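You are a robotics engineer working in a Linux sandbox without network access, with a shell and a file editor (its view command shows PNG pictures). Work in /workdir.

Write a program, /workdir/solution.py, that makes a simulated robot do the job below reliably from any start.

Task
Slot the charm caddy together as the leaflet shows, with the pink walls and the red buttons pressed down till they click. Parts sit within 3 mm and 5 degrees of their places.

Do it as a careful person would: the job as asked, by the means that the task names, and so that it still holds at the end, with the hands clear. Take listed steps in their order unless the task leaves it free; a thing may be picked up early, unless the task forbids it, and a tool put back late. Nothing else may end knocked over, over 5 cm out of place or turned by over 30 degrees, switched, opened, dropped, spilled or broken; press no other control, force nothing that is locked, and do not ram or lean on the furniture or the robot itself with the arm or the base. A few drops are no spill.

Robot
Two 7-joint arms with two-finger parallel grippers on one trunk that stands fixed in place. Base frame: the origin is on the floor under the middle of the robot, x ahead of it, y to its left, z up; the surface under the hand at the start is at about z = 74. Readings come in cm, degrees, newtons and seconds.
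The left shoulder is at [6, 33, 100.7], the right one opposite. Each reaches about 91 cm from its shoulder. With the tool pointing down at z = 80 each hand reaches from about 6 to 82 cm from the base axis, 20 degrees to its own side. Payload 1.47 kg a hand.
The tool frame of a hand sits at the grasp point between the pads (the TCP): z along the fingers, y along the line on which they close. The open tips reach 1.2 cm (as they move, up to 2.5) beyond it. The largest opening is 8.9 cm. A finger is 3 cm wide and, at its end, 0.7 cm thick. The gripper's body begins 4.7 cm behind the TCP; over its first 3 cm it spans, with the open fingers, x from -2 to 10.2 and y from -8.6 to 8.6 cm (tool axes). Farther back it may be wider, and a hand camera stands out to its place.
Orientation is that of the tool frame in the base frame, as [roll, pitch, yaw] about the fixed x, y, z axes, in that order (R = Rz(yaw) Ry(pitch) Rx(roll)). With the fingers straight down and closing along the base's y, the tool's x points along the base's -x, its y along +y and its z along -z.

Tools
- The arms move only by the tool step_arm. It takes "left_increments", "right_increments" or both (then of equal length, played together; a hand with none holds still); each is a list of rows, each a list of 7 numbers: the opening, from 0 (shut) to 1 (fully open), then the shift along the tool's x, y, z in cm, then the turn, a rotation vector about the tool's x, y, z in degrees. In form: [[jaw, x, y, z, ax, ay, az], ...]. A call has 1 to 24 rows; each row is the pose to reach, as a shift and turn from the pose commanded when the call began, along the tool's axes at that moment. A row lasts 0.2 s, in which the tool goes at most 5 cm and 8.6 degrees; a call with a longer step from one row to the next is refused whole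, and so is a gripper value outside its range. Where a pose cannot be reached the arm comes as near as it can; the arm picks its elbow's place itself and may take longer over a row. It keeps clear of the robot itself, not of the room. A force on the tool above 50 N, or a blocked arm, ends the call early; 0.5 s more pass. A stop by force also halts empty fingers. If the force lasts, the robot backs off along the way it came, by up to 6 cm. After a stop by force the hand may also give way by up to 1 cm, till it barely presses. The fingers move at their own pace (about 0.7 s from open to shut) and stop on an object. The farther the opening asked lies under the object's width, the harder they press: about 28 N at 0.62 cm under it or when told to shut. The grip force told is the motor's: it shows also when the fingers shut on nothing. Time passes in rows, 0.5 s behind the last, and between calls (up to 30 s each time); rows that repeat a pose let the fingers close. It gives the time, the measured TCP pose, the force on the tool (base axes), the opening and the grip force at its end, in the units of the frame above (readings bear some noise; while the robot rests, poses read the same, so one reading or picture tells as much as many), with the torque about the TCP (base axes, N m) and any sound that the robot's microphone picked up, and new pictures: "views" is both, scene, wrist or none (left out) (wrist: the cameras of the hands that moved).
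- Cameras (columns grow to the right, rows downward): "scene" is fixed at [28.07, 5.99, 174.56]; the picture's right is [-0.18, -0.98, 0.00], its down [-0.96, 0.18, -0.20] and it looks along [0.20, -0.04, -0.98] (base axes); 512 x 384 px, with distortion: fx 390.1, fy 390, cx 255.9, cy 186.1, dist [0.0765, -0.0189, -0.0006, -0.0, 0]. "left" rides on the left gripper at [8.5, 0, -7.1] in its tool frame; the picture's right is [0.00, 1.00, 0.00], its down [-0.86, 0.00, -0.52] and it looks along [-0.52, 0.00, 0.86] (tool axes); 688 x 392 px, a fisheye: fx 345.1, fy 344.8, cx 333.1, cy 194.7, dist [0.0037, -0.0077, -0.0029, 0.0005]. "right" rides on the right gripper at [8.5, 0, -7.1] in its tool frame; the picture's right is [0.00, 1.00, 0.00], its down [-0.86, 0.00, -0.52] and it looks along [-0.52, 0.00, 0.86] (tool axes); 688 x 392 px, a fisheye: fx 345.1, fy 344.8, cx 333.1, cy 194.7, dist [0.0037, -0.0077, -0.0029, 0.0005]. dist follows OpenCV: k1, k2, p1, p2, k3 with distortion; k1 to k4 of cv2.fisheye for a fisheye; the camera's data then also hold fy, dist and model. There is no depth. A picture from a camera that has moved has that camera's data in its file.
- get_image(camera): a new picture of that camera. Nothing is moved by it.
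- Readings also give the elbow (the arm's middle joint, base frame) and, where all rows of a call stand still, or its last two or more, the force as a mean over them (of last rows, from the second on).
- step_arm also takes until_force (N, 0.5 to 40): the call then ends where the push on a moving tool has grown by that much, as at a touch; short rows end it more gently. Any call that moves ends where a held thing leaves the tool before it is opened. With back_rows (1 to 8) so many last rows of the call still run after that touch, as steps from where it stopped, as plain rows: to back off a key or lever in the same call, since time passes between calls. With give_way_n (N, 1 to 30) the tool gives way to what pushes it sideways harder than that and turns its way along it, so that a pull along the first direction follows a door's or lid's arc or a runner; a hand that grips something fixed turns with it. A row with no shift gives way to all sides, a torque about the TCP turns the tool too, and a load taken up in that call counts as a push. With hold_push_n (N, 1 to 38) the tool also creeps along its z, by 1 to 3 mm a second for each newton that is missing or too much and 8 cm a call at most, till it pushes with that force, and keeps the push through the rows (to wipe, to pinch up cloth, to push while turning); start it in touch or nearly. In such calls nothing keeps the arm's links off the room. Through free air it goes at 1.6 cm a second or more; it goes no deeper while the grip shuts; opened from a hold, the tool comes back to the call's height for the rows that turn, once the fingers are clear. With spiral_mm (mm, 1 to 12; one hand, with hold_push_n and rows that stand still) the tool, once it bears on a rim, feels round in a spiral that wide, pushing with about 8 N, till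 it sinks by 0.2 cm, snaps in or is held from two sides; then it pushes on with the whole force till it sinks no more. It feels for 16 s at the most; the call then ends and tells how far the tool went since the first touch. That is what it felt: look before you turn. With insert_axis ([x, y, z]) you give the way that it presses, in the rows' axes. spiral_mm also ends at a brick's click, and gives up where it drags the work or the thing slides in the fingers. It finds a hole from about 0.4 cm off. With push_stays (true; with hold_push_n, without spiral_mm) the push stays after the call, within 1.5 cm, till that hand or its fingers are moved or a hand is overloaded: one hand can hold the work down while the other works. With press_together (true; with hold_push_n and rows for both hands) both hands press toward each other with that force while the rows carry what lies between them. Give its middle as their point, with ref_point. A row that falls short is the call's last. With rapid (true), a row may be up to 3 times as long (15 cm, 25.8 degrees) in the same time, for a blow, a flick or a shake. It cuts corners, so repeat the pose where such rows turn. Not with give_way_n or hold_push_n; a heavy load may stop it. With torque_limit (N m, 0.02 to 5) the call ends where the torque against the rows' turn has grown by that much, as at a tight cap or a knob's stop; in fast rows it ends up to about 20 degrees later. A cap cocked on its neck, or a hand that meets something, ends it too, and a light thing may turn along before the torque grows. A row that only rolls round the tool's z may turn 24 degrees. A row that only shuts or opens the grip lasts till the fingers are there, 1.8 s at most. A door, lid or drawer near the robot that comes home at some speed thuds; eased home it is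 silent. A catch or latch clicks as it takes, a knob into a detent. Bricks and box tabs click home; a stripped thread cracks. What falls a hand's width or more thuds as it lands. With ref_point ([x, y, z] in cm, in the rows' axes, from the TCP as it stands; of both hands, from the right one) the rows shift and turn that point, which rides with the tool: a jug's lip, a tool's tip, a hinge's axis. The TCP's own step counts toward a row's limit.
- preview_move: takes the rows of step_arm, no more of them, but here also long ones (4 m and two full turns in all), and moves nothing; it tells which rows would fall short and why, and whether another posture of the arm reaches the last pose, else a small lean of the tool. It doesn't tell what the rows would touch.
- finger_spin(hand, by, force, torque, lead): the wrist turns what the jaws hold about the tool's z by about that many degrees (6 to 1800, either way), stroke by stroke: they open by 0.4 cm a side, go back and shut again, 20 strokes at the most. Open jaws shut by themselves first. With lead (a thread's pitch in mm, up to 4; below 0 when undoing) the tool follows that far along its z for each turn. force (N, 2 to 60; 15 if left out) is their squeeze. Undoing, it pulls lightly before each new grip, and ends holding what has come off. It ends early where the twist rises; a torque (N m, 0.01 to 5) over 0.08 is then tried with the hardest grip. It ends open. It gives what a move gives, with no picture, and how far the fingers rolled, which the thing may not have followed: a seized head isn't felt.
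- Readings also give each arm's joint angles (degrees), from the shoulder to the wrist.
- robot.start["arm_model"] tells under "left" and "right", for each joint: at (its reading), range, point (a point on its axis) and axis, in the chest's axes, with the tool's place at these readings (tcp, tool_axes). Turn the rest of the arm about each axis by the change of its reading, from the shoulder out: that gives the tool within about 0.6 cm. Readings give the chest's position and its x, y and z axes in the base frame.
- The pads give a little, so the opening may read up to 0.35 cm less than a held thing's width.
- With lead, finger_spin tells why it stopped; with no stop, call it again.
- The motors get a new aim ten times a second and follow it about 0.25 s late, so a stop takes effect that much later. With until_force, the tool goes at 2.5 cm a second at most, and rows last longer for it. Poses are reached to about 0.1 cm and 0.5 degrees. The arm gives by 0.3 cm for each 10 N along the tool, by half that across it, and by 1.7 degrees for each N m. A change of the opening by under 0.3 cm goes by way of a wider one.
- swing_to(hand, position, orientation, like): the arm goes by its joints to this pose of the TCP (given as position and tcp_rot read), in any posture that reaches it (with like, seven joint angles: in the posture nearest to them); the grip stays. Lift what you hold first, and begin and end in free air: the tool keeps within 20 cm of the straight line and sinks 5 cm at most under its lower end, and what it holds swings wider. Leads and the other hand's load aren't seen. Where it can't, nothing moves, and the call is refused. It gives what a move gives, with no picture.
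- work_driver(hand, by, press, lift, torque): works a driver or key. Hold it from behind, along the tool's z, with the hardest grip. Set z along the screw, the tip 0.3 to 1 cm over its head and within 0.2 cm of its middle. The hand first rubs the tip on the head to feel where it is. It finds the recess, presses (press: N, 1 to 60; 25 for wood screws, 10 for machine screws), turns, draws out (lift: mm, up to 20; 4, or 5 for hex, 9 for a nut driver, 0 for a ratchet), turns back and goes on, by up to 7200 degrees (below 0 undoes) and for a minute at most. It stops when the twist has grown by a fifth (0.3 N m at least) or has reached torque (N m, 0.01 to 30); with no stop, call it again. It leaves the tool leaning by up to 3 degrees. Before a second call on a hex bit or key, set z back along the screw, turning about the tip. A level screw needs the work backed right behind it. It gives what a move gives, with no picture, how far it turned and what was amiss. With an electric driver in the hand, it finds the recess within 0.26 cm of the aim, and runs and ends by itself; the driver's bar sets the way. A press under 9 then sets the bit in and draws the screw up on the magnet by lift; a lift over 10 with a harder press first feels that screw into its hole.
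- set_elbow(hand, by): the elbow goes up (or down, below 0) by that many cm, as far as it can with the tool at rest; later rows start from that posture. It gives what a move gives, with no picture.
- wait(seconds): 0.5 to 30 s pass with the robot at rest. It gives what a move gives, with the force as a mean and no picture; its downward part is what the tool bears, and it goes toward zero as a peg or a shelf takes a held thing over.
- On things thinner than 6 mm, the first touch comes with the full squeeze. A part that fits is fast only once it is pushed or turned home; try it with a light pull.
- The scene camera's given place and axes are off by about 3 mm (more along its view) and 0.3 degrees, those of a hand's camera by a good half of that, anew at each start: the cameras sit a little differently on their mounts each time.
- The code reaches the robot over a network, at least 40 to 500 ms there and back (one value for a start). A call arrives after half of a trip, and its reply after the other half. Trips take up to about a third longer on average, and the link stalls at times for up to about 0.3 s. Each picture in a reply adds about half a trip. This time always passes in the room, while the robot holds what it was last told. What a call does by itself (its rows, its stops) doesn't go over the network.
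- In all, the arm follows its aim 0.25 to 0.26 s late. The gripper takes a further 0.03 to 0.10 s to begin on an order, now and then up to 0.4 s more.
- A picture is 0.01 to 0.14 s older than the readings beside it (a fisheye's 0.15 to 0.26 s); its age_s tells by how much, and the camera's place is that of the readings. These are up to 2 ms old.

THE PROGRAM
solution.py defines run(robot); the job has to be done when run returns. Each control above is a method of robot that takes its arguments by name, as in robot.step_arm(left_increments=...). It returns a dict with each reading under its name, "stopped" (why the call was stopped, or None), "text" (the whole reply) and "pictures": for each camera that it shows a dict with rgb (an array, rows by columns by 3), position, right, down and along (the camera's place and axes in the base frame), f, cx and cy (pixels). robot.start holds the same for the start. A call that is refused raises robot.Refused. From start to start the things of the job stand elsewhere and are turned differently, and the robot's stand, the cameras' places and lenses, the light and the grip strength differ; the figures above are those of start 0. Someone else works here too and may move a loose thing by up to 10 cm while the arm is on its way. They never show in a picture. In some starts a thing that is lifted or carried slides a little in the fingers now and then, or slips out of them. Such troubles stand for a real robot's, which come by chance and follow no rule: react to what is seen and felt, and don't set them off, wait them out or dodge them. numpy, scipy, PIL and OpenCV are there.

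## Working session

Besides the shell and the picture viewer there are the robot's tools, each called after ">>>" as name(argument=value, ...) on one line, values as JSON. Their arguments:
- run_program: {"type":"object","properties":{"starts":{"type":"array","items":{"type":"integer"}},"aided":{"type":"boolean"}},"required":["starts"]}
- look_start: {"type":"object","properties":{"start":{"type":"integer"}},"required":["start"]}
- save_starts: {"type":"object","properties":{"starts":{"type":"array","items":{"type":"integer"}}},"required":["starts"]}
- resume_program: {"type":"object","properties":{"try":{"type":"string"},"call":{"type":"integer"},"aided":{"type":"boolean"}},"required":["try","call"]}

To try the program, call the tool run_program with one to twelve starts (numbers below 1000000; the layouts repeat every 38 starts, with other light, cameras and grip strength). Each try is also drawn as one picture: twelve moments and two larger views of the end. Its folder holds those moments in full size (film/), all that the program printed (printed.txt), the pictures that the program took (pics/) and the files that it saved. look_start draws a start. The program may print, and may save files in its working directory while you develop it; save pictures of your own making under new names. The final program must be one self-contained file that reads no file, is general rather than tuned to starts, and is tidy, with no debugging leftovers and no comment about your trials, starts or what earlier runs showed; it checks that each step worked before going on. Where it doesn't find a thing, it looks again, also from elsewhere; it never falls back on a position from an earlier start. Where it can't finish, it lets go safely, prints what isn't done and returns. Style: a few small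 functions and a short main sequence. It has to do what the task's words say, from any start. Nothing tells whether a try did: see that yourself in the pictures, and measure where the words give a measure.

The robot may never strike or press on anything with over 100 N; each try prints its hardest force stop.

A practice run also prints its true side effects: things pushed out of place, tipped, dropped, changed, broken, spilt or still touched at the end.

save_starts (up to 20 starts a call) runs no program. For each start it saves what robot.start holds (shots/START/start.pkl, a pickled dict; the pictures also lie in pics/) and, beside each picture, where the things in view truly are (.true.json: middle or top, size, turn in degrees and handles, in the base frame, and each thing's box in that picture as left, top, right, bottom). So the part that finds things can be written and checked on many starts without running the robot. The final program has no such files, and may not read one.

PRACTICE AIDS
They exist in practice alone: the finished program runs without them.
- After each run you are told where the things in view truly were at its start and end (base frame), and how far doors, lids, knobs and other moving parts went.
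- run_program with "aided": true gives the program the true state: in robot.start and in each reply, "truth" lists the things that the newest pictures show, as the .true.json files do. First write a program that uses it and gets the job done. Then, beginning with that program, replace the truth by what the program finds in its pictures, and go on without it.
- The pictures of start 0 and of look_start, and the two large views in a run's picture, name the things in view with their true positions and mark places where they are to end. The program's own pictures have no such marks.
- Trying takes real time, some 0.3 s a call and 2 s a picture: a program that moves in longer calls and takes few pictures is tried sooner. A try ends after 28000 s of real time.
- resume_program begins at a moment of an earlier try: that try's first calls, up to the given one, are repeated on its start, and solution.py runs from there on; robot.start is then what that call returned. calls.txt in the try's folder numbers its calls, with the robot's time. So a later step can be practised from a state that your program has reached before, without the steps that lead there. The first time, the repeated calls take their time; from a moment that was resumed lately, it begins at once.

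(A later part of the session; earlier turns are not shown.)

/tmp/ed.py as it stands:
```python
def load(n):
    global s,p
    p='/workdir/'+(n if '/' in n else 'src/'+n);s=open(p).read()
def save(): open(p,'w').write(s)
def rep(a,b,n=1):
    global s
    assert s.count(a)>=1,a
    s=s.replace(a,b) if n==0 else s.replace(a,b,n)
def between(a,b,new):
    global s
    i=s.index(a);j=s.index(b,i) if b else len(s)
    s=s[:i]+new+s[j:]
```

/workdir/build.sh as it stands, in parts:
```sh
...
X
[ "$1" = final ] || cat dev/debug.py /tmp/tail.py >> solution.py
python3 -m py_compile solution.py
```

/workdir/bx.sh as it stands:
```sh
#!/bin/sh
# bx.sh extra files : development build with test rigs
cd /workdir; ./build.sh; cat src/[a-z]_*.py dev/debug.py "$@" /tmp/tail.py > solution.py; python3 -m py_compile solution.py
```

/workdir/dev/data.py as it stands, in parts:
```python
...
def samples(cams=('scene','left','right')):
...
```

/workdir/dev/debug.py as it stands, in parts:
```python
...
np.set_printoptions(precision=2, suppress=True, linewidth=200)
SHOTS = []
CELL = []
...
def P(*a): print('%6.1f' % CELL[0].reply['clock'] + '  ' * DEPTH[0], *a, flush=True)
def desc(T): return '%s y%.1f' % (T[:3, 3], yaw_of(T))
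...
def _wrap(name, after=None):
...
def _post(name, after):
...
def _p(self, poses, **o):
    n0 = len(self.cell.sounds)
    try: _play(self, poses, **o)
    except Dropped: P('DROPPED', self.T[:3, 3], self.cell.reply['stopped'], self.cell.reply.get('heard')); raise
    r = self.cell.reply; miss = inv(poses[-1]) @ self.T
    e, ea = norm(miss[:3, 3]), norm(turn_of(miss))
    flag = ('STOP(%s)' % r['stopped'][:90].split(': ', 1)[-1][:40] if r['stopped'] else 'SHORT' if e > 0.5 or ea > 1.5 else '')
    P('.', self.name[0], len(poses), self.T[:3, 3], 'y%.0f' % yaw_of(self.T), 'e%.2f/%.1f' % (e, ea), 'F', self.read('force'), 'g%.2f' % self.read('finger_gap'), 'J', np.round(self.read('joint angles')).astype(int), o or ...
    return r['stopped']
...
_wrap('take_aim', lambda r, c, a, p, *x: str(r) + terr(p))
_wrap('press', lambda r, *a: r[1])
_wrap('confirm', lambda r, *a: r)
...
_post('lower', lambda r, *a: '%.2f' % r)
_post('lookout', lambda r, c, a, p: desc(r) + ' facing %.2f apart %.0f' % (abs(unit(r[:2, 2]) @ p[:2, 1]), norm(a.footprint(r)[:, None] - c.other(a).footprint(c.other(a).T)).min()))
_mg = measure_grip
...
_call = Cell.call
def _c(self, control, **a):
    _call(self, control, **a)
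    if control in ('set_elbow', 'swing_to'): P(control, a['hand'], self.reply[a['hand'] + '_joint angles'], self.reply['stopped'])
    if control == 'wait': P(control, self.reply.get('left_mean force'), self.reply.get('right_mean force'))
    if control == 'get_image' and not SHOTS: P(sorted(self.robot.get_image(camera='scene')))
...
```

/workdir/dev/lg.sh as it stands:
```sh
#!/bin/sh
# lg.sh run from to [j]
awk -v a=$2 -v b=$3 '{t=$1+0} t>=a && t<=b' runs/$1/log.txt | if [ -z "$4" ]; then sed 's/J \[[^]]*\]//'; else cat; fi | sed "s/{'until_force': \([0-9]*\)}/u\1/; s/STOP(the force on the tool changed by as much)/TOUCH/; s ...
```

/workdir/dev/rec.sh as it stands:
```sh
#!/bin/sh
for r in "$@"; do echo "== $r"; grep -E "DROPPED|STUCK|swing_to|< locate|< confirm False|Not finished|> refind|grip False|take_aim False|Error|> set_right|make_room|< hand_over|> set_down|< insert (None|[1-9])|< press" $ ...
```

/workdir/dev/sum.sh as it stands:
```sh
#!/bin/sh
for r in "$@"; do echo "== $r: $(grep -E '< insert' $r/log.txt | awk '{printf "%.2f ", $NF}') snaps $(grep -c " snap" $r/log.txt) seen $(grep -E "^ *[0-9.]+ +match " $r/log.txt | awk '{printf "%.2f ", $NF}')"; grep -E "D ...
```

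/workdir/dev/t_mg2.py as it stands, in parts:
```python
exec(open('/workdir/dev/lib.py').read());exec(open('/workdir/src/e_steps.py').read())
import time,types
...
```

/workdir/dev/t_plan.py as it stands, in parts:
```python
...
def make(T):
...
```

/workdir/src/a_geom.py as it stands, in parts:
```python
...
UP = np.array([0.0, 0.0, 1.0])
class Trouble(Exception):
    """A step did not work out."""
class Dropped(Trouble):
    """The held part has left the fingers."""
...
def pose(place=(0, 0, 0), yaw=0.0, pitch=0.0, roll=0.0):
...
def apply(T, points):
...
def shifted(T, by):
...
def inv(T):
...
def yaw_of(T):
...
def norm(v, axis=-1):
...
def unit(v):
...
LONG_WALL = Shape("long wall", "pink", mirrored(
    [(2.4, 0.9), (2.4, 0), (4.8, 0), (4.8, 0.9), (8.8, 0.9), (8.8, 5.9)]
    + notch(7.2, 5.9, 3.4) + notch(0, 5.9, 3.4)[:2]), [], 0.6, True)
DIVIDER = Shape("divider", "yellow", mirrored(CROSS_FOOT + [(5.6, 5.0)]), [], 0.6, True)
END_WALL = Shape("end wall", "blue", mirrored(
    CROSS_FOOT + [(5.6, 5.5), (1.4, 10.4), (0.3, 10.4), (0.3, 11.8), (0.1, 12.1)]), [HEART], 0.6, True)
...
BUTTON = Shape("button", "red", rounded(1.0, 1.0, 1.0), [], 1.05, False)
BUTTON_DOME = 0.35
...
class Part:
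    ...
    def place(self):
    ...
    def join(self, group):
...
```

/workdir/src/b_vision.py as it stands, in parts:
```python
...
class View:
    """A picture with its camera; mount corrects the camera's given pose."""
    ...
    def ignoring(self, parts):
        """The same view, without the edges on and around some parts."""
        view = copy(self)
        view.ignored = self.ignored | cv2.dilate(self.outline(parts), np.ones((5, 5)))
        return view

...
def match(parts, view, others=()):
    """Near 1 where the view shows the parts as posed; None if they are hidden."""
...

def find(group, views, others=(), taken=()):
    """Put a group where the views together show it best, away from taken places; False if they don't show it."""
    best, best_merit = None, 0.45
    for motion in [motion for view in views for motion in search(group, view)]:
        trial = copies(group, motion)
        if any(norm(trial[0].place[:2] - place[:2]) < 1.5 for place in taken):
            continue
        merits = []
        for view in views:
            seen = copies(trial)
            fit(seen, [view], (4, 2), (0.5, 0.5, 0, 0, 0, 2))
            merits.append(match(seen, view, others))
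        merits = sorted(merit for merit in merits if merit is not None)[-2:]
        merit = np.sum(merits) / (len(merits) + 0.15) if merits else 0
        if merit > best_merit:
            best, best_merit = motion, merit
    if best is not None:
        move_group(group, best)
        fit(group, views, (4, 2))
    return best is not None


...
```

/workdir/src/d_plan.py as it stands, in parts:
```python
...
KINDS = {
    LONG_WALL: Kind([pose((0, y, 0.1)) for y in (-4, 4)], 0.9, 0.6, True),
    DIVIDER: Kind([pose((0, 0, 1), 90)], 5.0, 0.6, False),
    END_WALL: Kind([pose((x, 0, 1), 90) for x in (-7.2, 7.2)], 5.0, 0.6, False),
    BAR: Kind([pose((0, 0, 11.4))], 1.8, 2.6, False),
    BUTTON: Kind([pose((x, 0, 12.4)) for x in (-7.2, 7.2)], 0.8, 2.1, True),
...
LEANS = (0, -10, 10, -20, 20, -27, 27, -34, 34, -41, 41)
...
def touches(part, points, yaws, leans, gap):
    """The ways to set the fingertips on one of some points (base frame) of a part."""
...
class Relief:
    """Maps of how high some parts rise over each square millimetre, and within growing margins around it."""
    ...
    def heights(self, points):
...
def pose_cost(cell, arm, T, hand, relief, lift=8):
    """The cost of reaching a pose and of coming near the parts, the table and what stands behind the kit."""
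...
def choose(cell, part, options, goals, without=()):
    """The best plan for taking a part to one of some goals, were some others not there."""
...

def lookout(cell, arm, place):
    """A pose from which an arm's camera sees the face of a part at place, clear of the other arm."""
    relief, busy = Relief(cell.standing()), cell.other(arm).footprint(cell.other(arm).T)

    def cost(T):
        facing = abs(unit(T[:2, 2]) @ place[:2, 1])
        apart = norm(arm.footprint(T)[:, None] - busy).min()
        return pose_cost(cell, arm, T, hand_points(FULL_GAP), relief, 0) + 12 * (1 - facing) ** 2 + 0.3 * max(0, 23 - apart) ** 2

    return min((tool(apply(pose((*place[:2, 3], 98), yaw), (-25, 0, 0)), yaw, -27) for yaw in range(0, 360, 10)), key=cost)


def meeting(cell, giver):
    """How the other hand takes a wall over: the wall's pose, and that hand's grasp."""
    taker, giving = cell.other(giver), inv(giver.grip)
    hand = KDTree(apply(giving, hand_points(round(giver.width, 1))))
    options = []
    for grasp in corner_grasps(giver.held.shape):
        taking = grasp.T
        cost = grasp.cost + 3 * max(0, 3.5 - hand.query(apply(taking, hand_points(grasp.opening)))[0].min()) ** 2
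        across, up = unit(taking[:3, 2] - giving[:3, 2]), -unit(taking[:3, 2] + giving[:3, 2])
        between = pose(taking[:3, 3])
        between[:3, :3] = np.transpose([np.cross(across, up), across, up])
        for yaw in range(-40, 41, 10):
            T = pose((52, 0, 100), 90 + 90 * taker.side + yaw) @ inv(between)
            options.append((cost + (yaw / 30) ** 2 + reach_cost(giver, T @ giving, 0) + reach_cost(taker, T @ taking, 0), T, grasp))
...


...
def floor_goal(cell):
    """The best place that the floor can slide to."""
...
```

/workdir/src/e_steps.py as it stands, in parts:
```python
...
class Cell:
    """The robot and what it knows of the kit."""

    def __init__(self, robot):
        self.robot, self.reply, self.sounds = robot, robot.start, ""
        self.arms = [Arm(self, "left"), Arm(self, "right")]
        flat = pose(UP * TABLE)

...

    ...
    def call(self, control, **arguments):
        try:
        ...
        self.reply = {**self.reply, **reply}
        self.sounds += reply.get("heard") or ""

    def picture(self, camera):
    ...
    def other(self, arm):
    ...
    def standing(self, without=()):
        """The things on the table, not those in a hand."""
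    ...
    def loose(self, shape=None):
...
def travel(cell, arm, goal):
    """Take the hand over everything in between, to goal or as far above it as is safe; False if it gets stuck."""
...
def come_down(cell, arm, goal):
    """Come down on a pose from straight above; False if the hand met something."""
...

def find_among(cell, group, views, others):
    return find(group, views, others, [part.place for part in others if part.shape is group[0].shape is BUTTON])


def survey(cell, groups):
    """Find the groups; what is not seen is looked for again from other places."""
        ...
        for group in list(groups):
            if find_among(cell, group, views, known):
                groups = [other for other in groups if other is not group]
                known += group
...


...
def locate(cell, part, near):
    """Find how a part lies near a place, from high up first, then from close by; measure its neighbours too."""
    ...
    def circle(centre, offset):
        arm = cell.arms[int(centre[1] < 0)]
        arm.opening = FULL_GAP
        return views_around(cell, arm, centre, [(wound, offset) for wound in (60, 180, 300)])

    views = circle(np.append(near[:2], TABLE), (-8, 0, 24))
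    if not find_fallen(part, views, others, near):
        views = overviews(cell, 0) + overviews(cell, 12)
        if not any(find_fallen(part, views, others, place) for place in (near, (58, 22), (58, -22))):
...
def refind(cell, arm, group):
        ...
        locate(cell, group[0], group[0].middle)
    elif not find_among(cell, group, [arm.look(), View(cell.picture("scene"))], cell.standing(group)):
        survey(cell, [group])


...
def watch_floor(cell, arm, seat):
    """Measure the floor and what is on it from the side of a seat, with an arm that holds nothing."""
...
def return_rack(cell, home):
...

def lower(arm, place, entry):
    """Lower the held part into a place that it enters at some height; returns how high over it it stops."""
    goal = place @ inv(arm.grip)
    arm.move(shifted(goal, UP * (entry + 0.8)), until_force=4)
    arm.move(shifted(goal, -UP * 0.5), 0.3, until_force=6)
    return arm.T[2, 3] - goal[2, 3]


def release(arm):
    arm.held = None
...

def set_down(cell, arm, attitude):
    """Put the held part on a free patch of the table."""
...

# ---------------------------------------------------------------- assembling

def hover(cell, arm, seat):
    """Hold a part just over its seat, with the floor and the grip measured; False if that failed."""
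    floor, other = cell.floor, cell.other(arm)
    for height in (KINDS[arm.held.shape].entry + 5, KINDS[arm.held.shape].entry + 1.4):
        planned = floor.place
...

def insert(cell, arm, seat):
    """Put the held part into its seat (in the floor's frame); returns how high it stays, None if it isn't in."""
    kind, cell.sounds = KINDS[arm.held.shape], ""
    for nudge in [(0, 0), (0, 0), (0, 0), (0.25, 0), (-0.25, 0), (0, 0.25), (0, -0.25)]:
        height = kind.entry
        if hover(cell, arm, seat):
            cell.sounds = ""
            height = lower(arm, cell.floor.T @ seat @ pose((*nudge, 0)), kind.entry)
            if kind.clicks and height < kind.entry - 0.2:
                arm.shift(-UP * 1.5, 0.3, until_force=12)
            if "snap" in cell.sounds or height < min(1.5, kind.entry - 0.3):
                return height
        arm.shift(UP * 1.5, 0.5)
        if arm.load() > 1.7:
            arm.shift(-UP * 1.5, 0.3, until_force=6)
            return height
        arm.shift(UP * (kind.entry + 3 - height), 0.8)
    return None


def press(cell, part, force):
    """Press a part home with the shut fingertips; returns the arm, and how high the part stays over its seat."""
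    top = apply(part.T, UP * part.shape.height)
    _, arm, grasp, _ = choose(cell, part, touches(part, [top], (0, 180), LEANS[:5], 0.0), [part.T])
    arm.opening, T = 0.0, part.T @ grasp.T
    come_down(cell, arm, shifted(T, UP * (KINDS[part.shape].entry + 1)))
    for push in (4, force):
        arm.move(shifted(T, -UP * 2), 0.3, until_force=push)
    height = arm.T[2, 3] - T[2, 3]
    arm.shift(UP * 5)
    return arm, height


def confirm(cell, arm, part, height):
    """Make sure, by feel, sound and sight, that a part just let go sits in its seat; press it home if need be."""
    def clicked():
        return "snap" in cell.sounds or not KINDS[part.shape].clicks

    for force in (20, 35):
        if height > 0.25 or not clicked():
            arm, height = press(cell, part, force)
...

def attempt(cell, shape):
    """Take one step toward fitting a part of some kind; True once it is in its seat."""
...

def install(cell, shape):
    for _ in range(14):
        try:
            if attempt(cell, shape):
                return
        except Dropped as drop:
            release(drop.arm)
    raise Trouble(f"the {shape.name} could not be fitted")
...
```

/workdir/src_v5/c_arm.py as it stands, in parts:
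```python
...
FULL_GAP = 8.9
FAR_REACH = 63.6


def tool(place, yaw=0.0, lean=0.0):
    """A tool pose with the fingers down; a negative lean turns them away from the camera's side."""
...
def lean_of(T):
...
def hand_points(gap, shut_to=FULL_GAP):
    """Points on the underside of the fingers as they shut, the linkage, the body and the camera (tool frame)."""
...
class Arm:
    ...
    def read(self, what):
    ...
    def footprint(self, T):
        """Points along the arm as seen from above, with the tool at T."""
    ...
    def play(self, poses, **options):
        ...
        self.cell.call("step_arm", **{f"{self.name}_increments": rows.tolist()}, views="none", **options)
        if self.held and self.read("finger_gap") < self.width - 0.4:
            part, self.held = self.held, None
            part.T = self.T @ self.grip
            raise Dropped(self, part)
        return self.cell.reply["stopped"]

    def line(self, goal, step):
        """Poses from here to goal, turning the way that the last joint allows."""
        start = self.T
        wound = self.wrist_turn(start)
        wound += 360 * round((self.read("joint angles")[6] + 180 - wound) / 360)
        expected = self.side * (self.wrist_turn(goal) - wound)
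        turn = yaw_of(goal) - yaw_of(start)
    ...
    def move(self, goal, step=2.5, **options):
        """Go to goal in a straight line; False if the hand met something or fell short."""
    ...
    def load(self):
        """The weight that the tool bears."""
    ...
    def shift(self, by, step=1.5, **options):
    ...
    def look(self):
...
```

```bash
cd /workdir && cat > /tmp/e1.py <<'E'
exec(open('/tmp/ed.py').read())
load('b_vision.py')
rep('''self.ignored | cv2.dilate(''','''cv2.dilate(''')
save()
load('c_arm.py')
rep('''        if self.held and self.read("finger_gap") < self.width - 0.4:
            part, self.held = self.held, None
            part.T = self.T @ self.grip
            raise Dropped(self, part)
        return self.cell.reply["stopped"]
''','''        return self.cell.reply["stopped"]

    def check_hold(self):
        if self.held and self.read("finger_gap") < self.width - 0.4:
            part, self.held = self.held, None
            part.T = self.T @ self.grip
            raise Dropped(self, part)
''')
rep('''FAR_REACH = 63.6
''','''FAR_REACH = 63.6
CAMERA = (8.5, 0, -7.1)
CREEP = 0.12
''')
save()
load('d_plan.py')
between('def lookout(','def meeting(','''def lookout(cell, arm, place, tried):
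    """A new pose from which an arm's camera sees the floor and the face of a part at place, clear of the other arm."""
    relief, hiding = Relief(cell.standing()), Relief(cell.standing(cell.floor.group))
    busy = cell.other(arm).footprint(cell.other(arm).T)

    def cost(T):
        facing = abs(unit(T[:2, 2]) @ place[:2, 1])
        apart = norm(arm.footprint(T)[:, None] - busy).min()
        sight = np.linspace(apply(T, CAMERA), cell.floor.place, 30)
        hidden = np.mean(np.any(hiding.heights(sight) > sight[:, 2:] + 1, 0))
        return (pose_cost(cell, arm, T, hand_points(FULL_GAP), relief, 0) + 12 * (1 - facing) ** 2 + 2 * hidden
                + 0.3 * max(0, 23 - apart) ** 2 + sum(6 for old in tried if norm((old - T)[:3, 3]) < 10))

    return min((tool(apply(pose((*place[:2, 3], 98), yaw), (-25, 0, 0)), yaw, -27) for yaw in range(0, 360, 10)), key=cost)


''')
save()
load('e_steps.py')
rep('''    """The robot and what it knows of the kit."""

    def __init__(self, robot):
        self.robot, self.reply, self.sounds = robot, robot.start, ""
''','''    """The robot and what it knows of the kit; clicks counts the joints heard to snap and not to pop since."""

    def __init__(self, robot):
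        self.robot, self.reply, self.clicks = robot, robot.start, 0
''')
rep('''        self.sounds += reply.get("heard") or ""
''','''        heard = reply.get("heard") or ""
        self.clicks -= heard.count("pop")
        for arm in self.arms:
            arm.check_hold()
        self.clicks += heard.count("snap") * ("until_force" in arguments)
''')
rep('''    elif not find_among(cell, group, [arm.look(), View(cell.picture("scene"))], cell.standing(group)):
        survey(cell, [group])
''','''    elif group[0].shape is BUTTON or not find(group, [arm.look(), View(cell.picture("scene"))], cell.standing(group)):
        survey(cell, [group])
''')
rep('''def find_among(cell, group, views, others):
    return find(group, views, others, [part.place for part in others if part.shape is group[0].shape is BUTTON])


''','')
rep('''            if find_among(cell, group, views, known):
''','''            if find(group, views, known):
''')
rep('''    arm.opening = FULL_GAP
    for _ in range(4):
        T = lookout(cell, arm, cell.floor.T @ seat)
        if norm(T[:3, 3] - arm.T[:3, 3]) > 6:
            travel(cell, arm, T)
''','''    arm.opening, tried = FULL_GAP, []
    for _ in range(4):
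        tried.append(lookout(cell, arm, cell.floor.T @ seat, tried))
        if norm((tried[-1] - arm.T)[:3, 3]) > 6:
            travel(cell, arm, tried[-1])
''')
between('def lower(','def release(','''def lower(arm, place, entry):
    """Lower the held part into a place, creeping where it enters and lands; returns how high over it it stops."""
    goal = place @ inv(arm.grip)
    stages = [(entry + 0.6, 2.5), (entry - 0.5, CREEP), (0.7, 0.4)] if entry > 2 else [(entry + 0.6, 2.5)]
    all(arm.move(shifted(goal, UP * height), step, until_force=4) for height, step in stages + [(-0.5, CREEP)])
    return arm.T[2, 3] - goal[2, 3]


''')
between('def insert(','def attempt(','''def insert(cell, arm, seat):
    """Put the held part into its seat (in the floor's frame); returns how high it stays, None if it isn't in."""
    kind = KINDS[arm.held.shape]
    for nudge in [(0, 0), (0, 0), (0, 0), (0.25, 0), (-0.25, 0), (0, 0.25), (0, -0.25)]:
        height = kind.entry
        if hover(cell, arm, seat):
            clicks = cell.clicks
            height = lower(arm, cell.floor.T @ seat @ pose((*nudge, 0)), kind.entry)
            for force in PUSHES[:2]:
                if kind.clicks and cell.clicks <= clicks and height < kind.entry - 0.2:
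                    arm.shift(-UP, CREEP, until_force=force)
            if kind.clicks and cell.clicks > clicks:
                return 0.0
            if height < min(1.5, kind.entry - 0.3):
                return height
        arm.shift(UP * 1.5, 0.5)
        if arm.load() > 1.7:
            arm.shift(-UP * 1.5, CREEP, until_force=4)
            return height
        arm.shift(UP * (kind.entry + 3 - height), 0.8)
    return None


def press(cell, part, force):
    """Press a part down with the shut fingertips; returns the arm, and how high the part stays over its seat."""
    top = part.shape.height + BUTTON_DOME * (part.shape is BUTTON)
    spots = apply(part.T, [(x, 0, top) for x in ((-3.6, 0, 3.6) if part.shape is LONG_WALL else (0,))])
    _, arm, grasp, _ = choose(cell, part, touches(part, spots, range(0, 360, 90), LEANS[:7], 0.0), [part.T])
    arm.opening, T = 0.0, part.T @ grasp.T
    if come_down(cell, arm, shifted(T, UP * (min(2, KINDS[part.shape].entry) + 0.6))):
        arm.move(shifted(T, -UP * 1.5), CREEP, until_force=4)
    arm.shift(-UP * 1.5, CREEP, until_force=force)
    height = arm.T[2, 3] - T[2, 3]
    arm.shift(UP * 5)
    return arm, height


def confirm(cell, arm, part, height):
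    """Make sure, by feel and sight, that a part just let go sits in its seat; press it down if need be."""
    for force in PUSHES:
        if height > 0.25:
            arm, height = press(cell, part, force)
    seat = inv(cell.floor.T) @ part.T
    if -0.6 < height < 0.35:
        if (match([part], watch_floor(cell, cell.other(arm), seat), cell.standing([part])) or 0) > 0.55:
            return True
    part.join([])
    locate(cell, part, part.middle)
    if norm(part.middle - apply(cell.floor.T @ seat, part.shape.middle)) < 0.35:
        part.T = cell.floor.T @ seat
        part.join(cell.floor.group)
    return part in cell.floor.group


def click_home(cell):
    """Press the parts that click, the latest first, while one has not clicked or has popped out; False if in vain."""
    parts = [part for part in cell.floor.group[:0:-1] if KINDS[part.shape].clicks]
    for force, part in product(PUSHES, parts):
        if cell.clicks < len(parts):
            press(cell, part, force)
    cell.clicks = min(cell.clicks, len(parts))
    return cell.clicks == len(parts)


def fit_part(cell, arm, seat):
    """Take the held part to its seat (in the floor's frame); False if it isn't there in the end."""
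    part, floor = arm.held, cell.floor
    height = insert(cell, arm, seat)
    if height is None:
        set_down(cell, arm, pose())
        return False
    release(arm)
    part.T, part.above, part.doubtful = floor.T @ seat, 0.0, False
    part.join(floor.group)
    return confirm(cell, arm, part, height)


''')
rep('''            install(cell, shape)
        if shape is LONG_WALL:
            return_rack(cell, inv(drawn) @ cell.long_rack.T)
''','''            install(cell, shape)
            clicked = click_home(cell)
        if shape is LONG_WALL:
            return_rack(cell, inv(drawn) @ cell.long_rack.T)
    if not clicked:
        raise Trouble("a wall or a button does not click")
''')
rep('''# ---------------------------------------------------------------- assembling

''','''# ---------------------------------------------------------------- assembling

PUSHES = (7, 12, 18)


''')
save()
load('b_vision.py')
rep('''def find(group, views, others=(), taken=()):
    """Put a group where the views together show it best, away from taken places; False if they don't show it."""''','''def find(group, views, others):
    """Put a group where the views together show it best; False if they don't show it."""''')
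rep('''        if any(norm(trial[0].place[:2] - place[:2]) < 1.5 for place in taken):
''','''        if any(other.shape is trial[0].shape and norm((other.place - trial[0].place)[:2]) < 1.5 for other in others):
''')
save()
load('dev/debug.py')
rep("    n0 = len(self.cell.sounds)\n","")
rep("self.cell.sounds[n0:]","HEARD[0]")
rep("    _call(self, control, **a)\n","    self.reply = {**self.reply, 'heard': None}\n    try: _call(self, control, **a)\n    finally: HEARD[0] = self.reply.get('heard') or ''\n    if HEARD[0] and control != 'step_arm': P('. heard', control, HEARD[0])\n")
rep("SHOTS = []","SHOTS = []; HEARD = ['']")
rep("lambda r, c, a, p: desc(r) + ' facing","lambda r, c, a, p, *x: desc(r) + ' facing")
rep("_wrap('press',","_post('click_home', lambda r, c: '%s clicks %d' % (r, c.clicks))\n_wrap('press',")
save()
E
python3 /tmp/e1.py; grep -n "sounds" src/*.py dev/debug.py; ./build.sh; cat > dev/t_press.py <<'E'
__name__='x';exec(open('/workdir/dev/t_plan.py').read())
for n,pic,T in samples(('scene',)):
    if n.startswith('start'): continue
    c=make(T)
    if c is None: continue
    c.floor.T=floor_goal(c);line=n[:-5]
    for shape,kind in KINDS.items():
        for seat in kind.seats:
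            part=c.loose(shape)[0];part.T=c.floor.T@seat;part.join(c.floor.group)
        if shape in (DIVIDER,END_WALL,BUTTON):
          line+=' |'
          for part in [p for p in c.floor.group[1:] if KINDS[p.shape].clicks]:
            top = part.shape.height + BUTTON_DOME * (part.shape is BUTTON)
            spots = apply(part.T, [(x, 0, top) for x in ((-3.6, 0, 3.6) if part.shape is LONG_WALL else (0,))])
            pl=choose(c, part, touches(part, spots, range(0, 360, 90), LEANS[:7], 0.0), [part.T])
            line+=' %s%.0f(l%.0f y%.0f x%.0f)'%(pl.arm.name[0],pl.cost,lean_of(pl.grasp.T),yaw_of(pl.grasp.T),pl.grasp.T[0,3])
    print(line,flush=True)
E
python3 dev/t_press.py | cut -c1-200
```

```text
s0 | l0(l0 y90 x-4) r0(l0 y90 x-4) | l1(l10 y-0 x0) r1(l10 y-0 x0) | l1(l-10 y90 x-4) r1(l10 y90 x-4) l0(l10 y-0 x0) l0(l0 y0 x0)
s1 | l0(l0 y90 x4) r0(l0 y90 x-4) | l1(l10 y-0 x0) r1(l-10 y-0 x-0) | l1(l-10 y90 x4) r1(l10 y90 x-4) r0(l0 y0 x0) l0(l0 y0 x0)
s2 | l0(l0 y90 x-4) l0(l0 y90 x-4) | l1(l10 y180 x-0) l1(l10 y180 x-0) | l1(l-10 y90 x-4) l1(l10 y90 x-4) l0(l0 y90 x0) l0(l10 y180 x-0)
s3 | l0(l0 y90 x4) l0(l0 y90 x4) | l1(l10 y0 x0) l1(l10 y0 x0) | l1(l-10 y90 x4) l1(l10 y90 x4) r0(l0 y0 x-0) l0(l0 y0 x0)
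s4 | l0(l0 y-90 x-4) l0(l0 y-90 x-4) | l1(l-10 y0 x-0) l1(l-10 y0 x-0) | l1(l10 y-90 x-4) l1(l-10 y-90 x-4) l0(l0 y-90 x0) r0(l0 y-0 x0)
s5 | l0(l0 y90 x-4) l0(l0 y90 x-4) | l1(l-10 y-0 x-0) l1(l10 y-0 x0) | l1(l-10 y90 x-4) l1(l10 y90 x-4) l0(l0 y90 x-0) l0(l0 y90 x-0)
s6 | l0(l0 y90 x-4) l0(l0 y90 x-4) | l1(l-10 y180 x0) l1(l-10 y180 x0) | l1(l-10 y90 x-4) l1(l10 y90 x-4) l0(l0 y90 x0) l0(l0 y90 x0)
s7 | r0(l0 y90 x4) r0(l0 y-90 x4) | r1(l10 y0 x0) r1(l10 y0 x0) | r1(l-10 y90 x4) l1(l0 y90 x-4) l0(l0 y0 x0) r0(l0 y0 x-0)
s8 | r0(l0 y90 x-4) r0(l0 y90 x4) | r1(l-10 y0 x-0) r1(l-10 y0 x-0) | r1(l-10 y90 x-4) r1(l10 y90 x4) r0(l0 y-0 x-0) r0(l0 y-0 x0)
s9 | l0(l0 y90 x-4) l0(l0 y90 x-4) | l1(l-10 y0 x-0) l1(l10 y0 x0) | l1(l-10 y90 x-4) l1(l10 y90 x-4) l0(l0 y90 x0) r0(l0 y-90 x0)
s10 | r0(l0 y-90 x-4) r0(l0 y-90 x-4) | r1(l-10 y0 x-0) r1(l-10 y0 x-0) | r1(l10 y-90 x-4) r1(l-10 y-90 x-4) r0(l0 y-90 x0) r0(l0 y-90 x0)
s11 | l0(l0 y90 x4) l0(l0 y90 x4) | l1(l-10 y0 x-0) l1(l10 y0 x0) | l1(l-10 y90 x4) l1(l10 y90 x4) r0(l0 y-0 x0) l0(l0 y-0 x-0)
s12 | l0(l0 y-90 x-4) l0(l0 y-90 x-4) | l1(l-10 y0 x-0) l1(l-10 y0 x-0) | l1(l10 y-90 x-4) l1(l-10 y-90 x-4) l0(l0 y-90 x0) r0(l0 y0 x0)
s13 | l0(l0 y-90 x-4) l0(l0 y-90 x-4) | l1(l-10 y-0 x-0) l1(l-10 y-0 x-0) | l1(l-10 y90 x-4) l1(l-10 y-90 x-4) l0(l0 y-0 x0) r0(l0 y-0 x0)
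s14 | l0(l0 y-90 x-4) r0(l0 y90 x4) | l1(l-10 y-0 x-0) r1(l10 y-0 x0) | l1(l10 y-90 x-4) r2(l0 y90 x0) l0(l0 y-0 x-0) r0(l0 y-0 x0)
s15 | l0(l0 y90 x-4) l0(l0 y90 x4) | l1(l10 y0 x0) l1(l-10 y0 x-0) | l1(l-10 y90 x4) l1(l10 y90 x4) l0(l10 y90 x-0) l0(l0 y90 x0)
s16 | r0(l0 y-90 x4) r0(l0 y-90 x4) | r1(l-10 y-0 x-0) r1(l-10 y-0 x-0) | r1(l10 y-90 x4) r1(l0 y-90 x4) r0(l0 y-0 x-0) r0(l0 y-0 x0)
s17 | l0(l0 y90 x4) l0(l0 y90 x4) | l1(l10 y-0 x0) l1(l10 y-0 x0) | l1(l0 y90 x4) l1(l10 y90 x4) r0(l0 y-0 x0) l0(l0 y90 x0)
s18 | l0(l0 y90 x-4) l0(l0 y90 x-4) | l1(l10 y180 x-0) l1(l-10 y180 x0) | l1(l-10 y90 x-4) l1(l10 y90 x-4) l0(l0 y90 x0) l0(l0 y90 x0)
s19 | l0(l0 y90 x-4) l0(l0 y90 x-4) | l1(l-10 y-0 x-0) l1(l-10 y-0 x-0) | l1(l-10 y90 x-4) l1(l10 y90 x-4) l0(l0 y-0 x0) r0(l0 y-90 x0)
s20 | r0(l0 y90 x4) l0(l0 y90 x4) | r1(l10 y0 x0) l1(l10 y-180 x-0) | r1(l-10 y90 x4) l1(l10 y90 x4) l0(l0 y90 x0) l0(l10 y-180 x-0)
s21 | r0(l0 y90 x-4) r0(l0 y90 x-4) | r1(l-10 y0 x-0) r1(l-10 y0 x-0) | r1(l-10 y90 x-4) r1(l10 y90 x-4) r0(l0 y0 x-0) l0(l0 y0 x0)
s22 | l0(l0 y90 x4) l0(l0 y90 x-4) | l1(l-10 y0 x-0) l1(l-10 y0 x-0) | l1(l-10 y90 x4) l1(l10 y90 x-4) l0(l0 y90 x0) l0(l0 y90 x0)
s23 | l0(l0 y90 x4) l0(l0 y90 x4) | l1(l10 y-0 x0) l1(l10 y-0 x0) | r1(l0 y90 x-4) l1(l10 y90 x4) r0(l0 y-0 x-0) l0(l0 y-0 x0)
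s24 | l0(l0 y90 x-4) l0(l0 y-90 x-4) | l1(l-10 y-0 x-0) l1(l10 y-0 x0) | l1(l-10 y90 x-4) l1(l-10 y-90 x-4) l0(l0 y0 x0) l0(l0 y0 x-0)
s25 | l0(l0 y90 x4) l0(l0 y90 x4) | l1(l10 y-0 x0) l1(l10 y-0 x0) | l1(l-10 y90 x4) l1(l10 y90 x4) r0(l0 y-0 x0) l0(l0 y90 x-0)
s26 | l0(l0 y90 x-4) l0(l0 y90 x-4) | l1(l-10 y0 x-0) l1(l10 y0 x0) | l1(l-10 y90 x-4) l1(l-10 y-90 x-4) l0(l0 y0 x0) l0(l0 y90 x0)
s27 | l0(l0 y90 x4) l0(l0 y90 x4) | l1(l10 y-0 x0) l1(l10 y-0 x0) | l1(l-10 y90 x4) l1(l10 y90 x4) r0(l0 y90 x0) l0(l0 y-0 x0)
s28 | l0(l0 y90 x-4) l0(l0 y90 x-4) | l1(l-10 y-0 x-0) l1(l-10 y-0 x-0) | l1(l-10 y90 x-4) l1(l10 y90 x-4) l0(l0 y90 x0) l0(l0 y-0 x0)
s29 | r0(l0 y90 x-4) r0(l0 y90 x-4) | r1(l-10 y90 x-4) r1(l10 y-180 x-0) | r1(l-10 y90 x-4) r1(l10 y90 x-4) r0(l0 y90 x0) r0(l0 y90 x-0)
s30 | l0(l0 y90 x4) l0(l0 y90 x4) | l1(l10 y-0 x0) l1(l10 y-0 x0) | l1(l-10 y90 x4) l1(l10 y90 x4) r0(l10 y90 x0) l0(l0 y90 x0)
s31 | r0(l0 y90 x-4) l0(l0 y90 x-4) | r1(l-10 y-0 x-0) l1(l10 y180 x-0) | r1(l-10 y90 x-4) l1(l10 y90 x-4) r0(l0 y90 x0) r0(l0 y-0 x0)
s32 | l0(l0 y90 x-4) l0(l0 y-90 x-4) | l1(l-10 y-0 x-0) r1(l10 y-0 x0) | l1(l-10 y90 x-4) l1(l-10 y-90 x-4) l0(l0 y-0 x-0) r0(l0 y-0 x0)
s33 | l0(l0 y90 x-4) l0(l0 y90 x-4) | l1(l-10 y-0 x-0) l1(l-10 y-0 x-0) | l1(l-10 y90 x-4) l1(l10 y90 x-4) l0(l0 y90 x-0) r0(l0 y-90 x0)
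s34 | l0(l0 y90 x-4) l0(l0 y90 x-4) | l1(l-10 y90 x4) l1(l10 y90 x-4) | l1(l-10 y90 x-4) l1(l10 y90 x-4) l0(l0 y90 x0) l0(l0 y0 x0)
s35 | l0(l0 y90 x-4) l0(l0 y90 x-4) | l1(l10 y180 x-0) l1(l-10 y180 x0) | l1(l-10 y90 x-4) l1(l10 y90 x-4) l0(l0 y90 x0) l0(l10 y180 x-0)
s36 | r0(l0 y-90 x-4) r0(l0 y-90 x4) | r1(l10 y-0 x0) r1(l10 y-0 x0) | r1(l10 y-90 x-4) r1(l-10 y-90 x-4) r0(l0 y-90 x0) r0(l0 y90 x0)
s37 | l0(l0 y90 x-4) l0(l0 y90 x-4) | l1(l-10 y0 x-0) l1(l-10 y0 x-0) | l1(l-10 y90 x-4) l1(l-10 y-90 x-4) l0(l0 y0 x-0) l0(l0 y0 x0)
```

```bash
cd /workdir && cat > /tmp/e1.py <<'E'
exec(open('/tmp/ed.py').read())
load('e_steps.py')
rep("((-3.6, 0, 3.6) if","((-3.6, 3.6) if")
rep('''    all(arm.move(shifted(goal, UP * height), step, until_force=4) for height, step in stages + [(-0.5, CREEP)])
''','''    for height, step in stages + [(-0.5, CREEP)]:
        if not arm.move(shifted(goal, UP * height), step, until_force=4):
            break
''')
save()
E
python3 /tmp/e1.py; cat > dev/x_pop.py <<'E'

# ---- test rig: push too hard on purpose
_rel = release
def release(arm):
    if arm.held and arm.held.shape in (END_WALL, BUTTON):
        P('hard push'); arm.shift(-UP * 1.5, 0.3, until_force=20)
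    _rel(arm)
E
./bx.sh dev/x_pop.py; tail -8 solution.py
```

```text
import io as _io, contextlib as _cl
_run2 = run
def run(robot):
    buf = open('log.txt', 'w')
    try:
        with _cl.redirect_stdout(buf): _run2(robot)
    finally:
        buf.close(); print(''.join(l for l in open('log.txt') if not l[:6].strip().replace('.', '').isdigit())[-300:])
```

>>> run_program(starts=[25,26,21], aided=true)

```text
start 25: the program ran to its end; ended at 733 s after 319 calls; force stops 0; side effects: none; picture: runs/018_start25/film.png
truly, at the start (base frame, cm): caddy floor middle [65.1, 14.0, 74.5], turned 2.0 degrees; divider middle [66.4, -6.4, 77.7], turned -106.0 degrees; end wall middle [65.0, -11.2, 81.3], turned -106.0 degrees; end wall middle [67.8, -1.6, 81.3], turned -106.0 degrees; handle bar middle [48.1, 37.0, 74.5], turned -34.0 degrees; long wall middle [65.2, 37.7, 78.1], turned -108.0 degrees; long wall middle [69.9, 36.1, 78.1], turned -108.0 degrees; locking button middle [48.1, 21.2, 74.7], turned -102.0 degrees; locking button middle [55.1, -12.2, 74.7], turned 112.0 degrees; flower head middle [58.1, -52.7, 74.6], turned -59.0 degrees; flower head middle [58.2, -44.0, 74.6], turned 3.0 degrees; flower head middle [67.2, -52.3, 74.6], turned 34.0 degrees; flower head middle [67.0, -44.2, 74.6], turned -90.0 degrees; leaf collar middle [76.0, -60.0, 74.7], turned -78.0 degrees; leaf collar middle [76.0, -49.0, 74.7], turned -92.0 degrees; flower head middle [67.2, -35.6, 74.6], turned -28.0 degrees
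truly, at the end (base frame, cm): caddy floor middle [54.2, 6.2, 74.5], turned 56.0 degrees; divider middle [54.2, 6.3, 77.5], turned -124.0 degrees; end wall middle [50.3, 0.3, 81.1], turned -124.0 degrees; end wall middle [58.3, 12.2, 81.1], turned -124.0 degrees; handle bar middle [54.3, 6.4, 86.0], turned -124.0 degrees; long wall middle [57.6, 4.0, 77.1], turned -124.0 degrees; long wall middle [50.9, 8.5, 77.1], turned -124.0 degrees; locking button middle [58.4, 12.3, 87.2], turned -125.0 degrees; locking button middle [50.4, 0.5, 87.2], turned 166.0 degrees; flower head middle [58.2, -44.0, 74.6], turned 3.0 degrees; address label middle [62.3, 55.5, 81.5], turned -90.0 degrees; flower head middle [58.1, -52.7, 74.6], turned -59.0 degrees; label feeder middle [66.1, 55.5, 77.7], turned -90.0 degrees
cpu 42 s, pictures 85

start 26: the program ran to its end; ended at 1910 s after 724 calls; force stops 0; side effects: none; picture: runs/018_start26/film.png
truly, at the start (base frame, cm): caddy floor middle [65.2, 13.7, 74.5], turned -94.0 degrees; divider middle [69.8, -7.0, 77.7], turned -99.0 degrees; end wall middle [69.0, -12.0, 81.3], turned -99.0 degrees; end wall middle [70.6, -2.1, 81.3], turned -99.0 degrees; handle bar middle [50.1, 18.6, 74.5], turned -91.0 degrees; long wall middle [67.1, 38.8, 78.1], turned -88.0 degrees; long wall middle [72.1, 39.0, 78.1], turned -88.0 degrees; locking button middle [43.3, 0.8, 74.7], turned -176.0 degrees; locking button middle [53.6, 6.1, 74.7], turned 176.0 degrees; flower head middle [58.1, -52.7, 74.6], turned -59.0 degrees; flower head middle [58.2, -44.0, 74.6], turned 3.0 degrees; flower head middle [67.2, -52.3, 74.6], turned 34.0 degrees; flower head middle [67.0, -44.2, 74.6], turned -90.0 degrees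; leaf collar middle [76.0, -60.0, 74.7], turned -78.0 degrees; leaf collar middle [76.0, -49.0, 74.7], turned -92.0 degrees; flower head middle [67.2, -35.6, 74.6], turned -28.0 degrees
truly, at the end (base frame, cm): caddy floor middle [64.8, 12.4, 74.5], turned -80.0 degrees; divider middle [64.8, 12.4, 77.5], turned -80.0 degrees; end wall middle [63.5, 19.5, 81.1], turned -80.0 degrees; end wall middle [66.1, 5.3, 81.1], turned -80.0 degrees; handle bar middle [64.7, 12.5, 86.0], turned -80.0 degrees; long wall middle [68.7, 13.1, 77.1], turned -80.0 degrees; long wall middle [60.8, 11.7, 77.1], turned -80.0 degrees; locking button middle [51.1, 2.0, 74.7], turned 142.0 degrees; locking button middle [66.1, 5.3, 87.2], turned -173.0 degrees; flower head middle [58.2, -44.0, 74.6], turned 3.0 degrees; address label middle [62.3, 55.5, 81.5], turned -90.0 degrees; flower head middle [58.1, -52.7, 74.6], turned -59.0 degrees
solution.py:1662: RuntimeWarning: invalid value encountered in arccos
  _post('find_fallen', lambda r, p, *a: '%s %s tilt %.0f %s' % (r, p.middle, np.degrees(np.arccos(p.T[2, 2])), terr(p)))
Not finished: the button could not be fitted. Still to be fitted: button.
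cpu 378 s, pictures 172

start 21: the program ran to its end; ended at 549 s after 260 calls; force stops 0; side effects: none; picture: runs/018_start21/film.png
truly, at the start (base frame, cm): caddy floor middle [55.0, -4.2, 74.5], turned 94.0 degrees; divider middle [57.9, -23.6, 77.7], turned -85.0 degrees; end wall middle [58.3, -28.6, 81.3], turned -85.0 degrees; end wall middle [57.5, -18.6, 81.3], turned -85.0 degrees; handle bar middle [41.0, 14.8, 74.5], turned 31.0 degrees; long wall middle [59.1, 16.8, 78.1], turned -62.0 degrees; long wall middle [63.5, 19.2, 78.1], turned -62.0 degrees; locking button middle [66.4, -12.0, 74.7], turned 29.0 degrees; locking button middle [44.0, -8.1, 74.7], turned 145.0 degrees; slotted block middle [57.9, -23.6, 75.5], turned 5.0 degrees; slotted block middle [61.3, 18.0, 75.5], turned -62.0 degrees; address label middle [57.3, 40.5, 81.5], turned -90.0 degrees
truly, at the end (base frame, cm): caddy floor middle [55.5, -4.1, 74.5], turned 94.0 degrees; divider middle [55.4, -4.2, 77.5], turned 94.0 degrees; end wall middle [55.0, 3.0, 81.1], turned -86.0 degrees; end wall middle [56.0, -11.3, 81.1], turned -86.0 degrees; handle bar middle [55.5, -4.2, 86.0], turned 94.0 degrees; long wall middle [59.5, -3.9, 77.1], turned -86.0 degrees; long wall middle [51.5, -4.4, 77.1], turned -86.0 degrees; locking button middle [55.0, 3.0, 87.2], turned 36.0 degrees; locking button middle [56.0, -11.3, 87.2], turned 148.0 degrees; address label middle [57.3, 40.5, 81.5], turned -90.0 degrees; label feeder middle [61.1, 40.5, 77.7], turned -90.0 degrees; blue tape gun middle [54.9, 55.4, 76.9], turned 10.0 degrees; flower head middle [53.2, -58.9, 74.6], turned 3.0 degrees; flower head middle [62.2, -50.5, 74.6], turned -28.0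 degrees; slotted block middle [57.9, -23.6, 75.5], turned 5.0 degrees; flower head middle [53.2, -67.6, 74.6], turned -59.0 degrees
truly, parts that move: brown carton right bottom flap turns from 90 (shut) to 0 (open) degrees: -0 at the start, -0 to -0 on the way, -0 at the end
cpu 38 s, pictures 68
```

```bash
cd /workdir && python3 dev/snd.py runs/018_start{25,26,21}; dev/sum.sh runs/018_start{25,21} | cut -c1-150;  grep -h "click_home" runs/018_start{25,21}/log.txt | awk '{printf "%s/%s ",$3,$5}'; echo; dev/rec.sh runs/018_start26 | head -24
```

```text
018_start25 203 snap(long wall) | 260 snap(long wall) | 264 ((77.1, 0), (77.1, 0)) | 655 snap(button) | 718 snap(button)
018_start26 138 snap(long wall) | 199 snap(long wall) | 202 ((77.1, 0), (77.1, 0)) | 495 snap(button) | 528 thud(button)
018_start21 120 snap(long wall) | 181 snap(long wall) | 185 ((77.1, 0), (77.1, 0)) | 479 snap(button) | 532 snap(button)
== runs/018_start25: 0.00 0.00 -0.02 0.01 -0.02 -0.05 0.00 0.00  snaps 4 seen 0.98 0.97 0.96 0.98 0.94 0.94 0.99 0.92 
 388.8 . r 8 [57.68 12.37 84.94] y147 e1.51/0.4 F [-3.6, -4.0, 17.3] g0.61 {'until_force': 20} SHORT held ERR[end wall [-0.12 0.01 -0.05] -0.4 tilt0]
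 392.9 . r 7 [57.5 12.15 89.42] y147 e1.53/0.5 F [0.2, 0.1, 0.7] g2.38 SHORT 
 498.6 measure_grip SLID [-0.2 -0.01 -0.19] [ 0. -0.09 0. ] held ERR[handle bar [-0.1 -0.02 -0.2 ] 0.0 tilt0] 
 553.0 sighting NONE [48.09 21.12 74. ] y-0.0 ERR[button [-8.81 -2.38 -0.17] 0.0 tilt0]
 553.0 < take_aim FalseERR[button [-8.81 -2.38 -0.17] 0.0 tilt0]
 563.5 sighting NONE [48.09 21.12 74. ] y-0.0 ERR[button [-8.81 -2.38 -0.17] 0.0 tilt0]
 563.5 > refind left 
 593.8 < take_aim FalseERR[button [ 0.04 -0.11 -0.17] 0.0 tilt0]
== runs/018_start21: 0.00 0.00 0.01 0.01 0.03 0.09 0.00 0.00  snaps 4 seen 0.92 0.99 0.91 0.94 0.98 0.91 0.84 1.00 
True/1 True/2 True/2 True/2 True/2 True/2 True/3 True/4 True/1 True/2 True/2 True/2 True/2 True/2 True/3 True/4 
== runs/018_start26
 258.9 < insert 7.31266963782673e-06
 397.5 < press 0.08000000000002672
 526.4 DROPPED [43.19 0.73 91.71] None None
 563.3 < locate [58.31 10.4 74.95] up [0. 0. 1.] E[button [-0.19 -0.1 -0.05] 0.0 tilt123]
 715.3 < insert None
 715.3 > set_down left 
 771.8 < locate [52.84 0.8 74.81] up [ 0. -0. -1.] E[button [-0.06 -0. -0.11] 0.0 tilt180]
 802.9 > set_right left
 802.9 > set_down left 
 865.5 < locate [52.72 0.37 74.8 ] up [ 0. -0. -1.] E[button [ 0.02 0.03 -0.1 ] 0.0 tilt180]
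 895.2 > set_right right
 895.2 > set_down right 
 967.0 < locate [53.31 -0.61 74.84] up [ 0. -0. -1.] E[button [ 0.01 -0.09 -0.14] 0.0 tilt180]
 998.4 > set_right right
 998.4 > set_down right 
1065.3 < locate [51.15 1.17 74.81] up [ 0. -0. -1.] E[button [-0.05 0.03 -0.11] 0.0 tilt180]
1091.8 > set_right left
1091.8 > set_down left 
1150.8 < locate [52.98 0.44 74.84] up [ 0. -0. -1.] E[button [-0.02 0.06 -0.14] 0.0 tilt180]
1185.8 > set_right right
1185.8 > set_down right 
1243.7 < locate [53.48 -0.55 74.79] up [ 0. -0. -1.] E[button [ 0.08 -0.05 -0.09] 0.0 tilt180]
1269.7 > set_right right
```

```bash
cd /workdir && dev/lg.sh 018_start26 556 600 | grep -v " pic " | cut -c1-170 | head -20; dev/lg.sh 018_start26 771 832 | cut -c1-170; grep " pic " runs/018_start26/log.txt | awk '$1>545&&$1<564 || $1>760&&$1<772'
```

```text
 558.6 . l 19 [61.85 8.61 91.42] y157 e0.24/0.4 F [-0.2, -0.7, 0.3] g8.87 
 563.3 . l 19 [55.09 8.05 91.36] y36 e0.10/0.5 F [-0.4, -0.5, 0.2] g8.87 
 563.3 find_fallen True [58.3 10.4 74.98] tilt 0 ERR[button [ 0.05 0.22 -0.02] 0.0 tilt123]
 563.3 hollowness None
 563.3 hollowness 0.122020185
 563.3 < locate [58.31 10.4 74.95] up [0. 0. 1.] above 0 ERR[button [-0.19 -0.1 -0.05] 0.0 tilt123]
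 563.3 choose button left cost 13.6 lean 27 open 3.9 at [57.75 10.2 77.38] y-160.0 in part [-0.56 -0.2 2.95] goal [63.14 19.1 89.35] y-150.4
 585.8 . l 24 [57.54 10.05 91.83] y-173 e0.02/0.3 F [-0.2, 0.9, 0.3] g3.92 
 587.2 . l 4 [57.69 10.18 91.86] y-160 e0.06/0.4 F [-0.4, -0.7, 0.5] g3.92 
 592.6 . l 7 [57.79 10.14 80.86] y-160 e0.07/0.2 F [0.2, -0.2, 0.6] g3.92 u4 
 594.7 . l 7 [57.77 10.17 78.38] y-160 e0.03/0.3 F [-1.1, 0.1, 0.1] g3.92 u4 
 596.7 . l 7 [57.72 10.28 77.35] y-160 e0.09/0.5 F [0.1, 0.2, -0.7] g3.92 u3 
 598.1 . l 2 [57.73 10.27 77.35] y-160 e0.01/0.5 F [-0.1, 0.8, -0.2] g2.07 
 599.9 . l 6 [57.68 10.19 80.39] y-160 e0.10/0.0 F [0.2, 0.1, 0.5] g2.07 held ERR[button [-0.27 -0.11 -0.11] 0.0 tilt123]
 599.9 grip True
 599.9 > insert left 
 771.8 . l 19 [53.16 4.83 91.46] y-95 e0.07/0.4 F [1.0, 0.2, 0.1] g8.92 
 771.8 pic 105 left 
 771.8 find_fallen True [52.84 0.79 74.81] tilt 0 ERR[button [0.05 0.04 0.11] 0.0 tilt180]
 771.8 hollowness None
 771.8 hollowness 0.6747566
 771.8 < locate [52.84 0.8 74.81] up [ 0. -0. -1.] above 0 ERR[button [-0.06 -0. -0.11] 0.0 tilt180]
 771.8 choose button left cost 727.5 lean -27 open 3.9 at [52.54 1.31 72.38] y-60.0 in part [-0.3 -0.51 2.95] goal [63.62 18.87 89.35] y-79.9
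 771.8 choose button left cost 0.1 lean -35 open 4.0 at [51.96 0.48 77.04] y20.0 in part [-0.88 0.32 -1.7 ] goal [51.96 0.48 77.04] y20.0
 786.1 . l 24 [52.34 2.18 91.59] y110 e0.17/0.4 F [0.1, -0.3, -0.3] g4.00 
 790.0 . l 16 [51.95 0.39 92.01] y20 e0.18/0.3 F [0.3, -1.0, -0.3] g4.00 
 795.6 . l 7 [51.88 0.42 80.5 ] y20 e0.11/0.3 F [-0.6, 1.0, 0.2] g4.00 u4 
 797.6 . l 7 [52.15 0.45 78.04] y20 e0.19/0.3 F [-0.7, -0.2, -0.6] g4.00 u4 
 799.7 . l 7 [51.89 0.52 76.97] y20 e0.11/0.4 F [-0.3, 0.2, 0.2] g4.00 u3 
 801.1 . l 2 [51.88 0.52 76.97] y20 e0.01/0.5 F [-0.8, 0.2, -0.7] g2.01 
 802.9 . l 6 [51.95 0.49 79.95] y20 e0.07/0.0 F [0.7, 0.4, 0.0] g2.01 held ERR[button [-0.01 -0.03 -0.09] 0.0 tilt179]
 802.9 grip True
 802.9 > set_right left
 802.9 > set_down left 
 802.9 free_place [51.57 -0.25 75.29] y22.8 tool [50.55 -0.84 76.8 ] y-150.0 room 8.5
 806.0 . l 8 [51.92 0.49 88.19] y20 e0.17/0.0 F [-0.7, 0.4, 0.3] g2.01 held ERR[button [-0.04 0.07 -0.13] 0.0 tilt179]
 811.4 . l 24 [50.98 -0.36 87.98] y150 e0.11/0.3 F [-0.1, 0.0, -0.3] g2.01 held ERR[button [-0.02 0.07 -0.09] 0.0 tilt132]
 814.7 . l 13 [50.49 -0.89 88.01] y-150 e0.08/0.4 F [-0.5, -0.4, 0.6] g2.01 held ERR[button [ 0. -0. -0.08] 0.0 tilt110]
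 818.6 . l 5 [50.67 -0.87 80.72] y-150 e0.15/0.2 F [-0.4, 0.3, 0.2] g2.01 u4 held ERR[button [ 0. 0.01 -0.09] 0.0 tilt110]
 820.5 . l 3 [50.59 -0.86 78.35] y-150 e0.07/0.3 F [0.5, -0.2, 0.1] g2.01 u4 held ERR[button [-0.03 0.03 -0.08] 0.0 tilt110]
 824.6 . l 20 [50.4 -0.84 76.92] y-150 e0.64/0.3 F [0.2, 0.2, 1.0] g2.01 u4 TOUCH held ERR[button [-0.01 0.02 -0.05] 0.0 tilt110]
 824.6 lower 0.12
 824.6 hard push
 826.4 . l 8 [50.37 -0.84 76.92] y-150 e1.50/0.0 F [-0.6, 0.5, 0.3] g2.01 u20 TOUCH held ERR[button [ 0. 0.03 -0.07] 0.0 tilt110]
 827.6 . l 2 [50.46 -0.76 76.9 ] y-150 e0.12/0.0 F [-0.4, -0.3, 0.3] g3.80 
 829.7 . l 7 [50.45 -0.72 82.92] y-150 e0.05/0.0 F [0.7, -0.6, -0.7] g3.80 
 829.7 > locate button 
 831.9 . l 8 [50.42 -0.77 90.89] y-150 e0.10/0.0 F [-0.6, 0.1, -0.3] g8.88 
 553.9     pic 69 left 
 558.6     pic 70 left 
 563.3     pic 71 left 
 760.6     pic 103 left 
 767.1     pic 104 left 
 771.8     pic 105 left 
```

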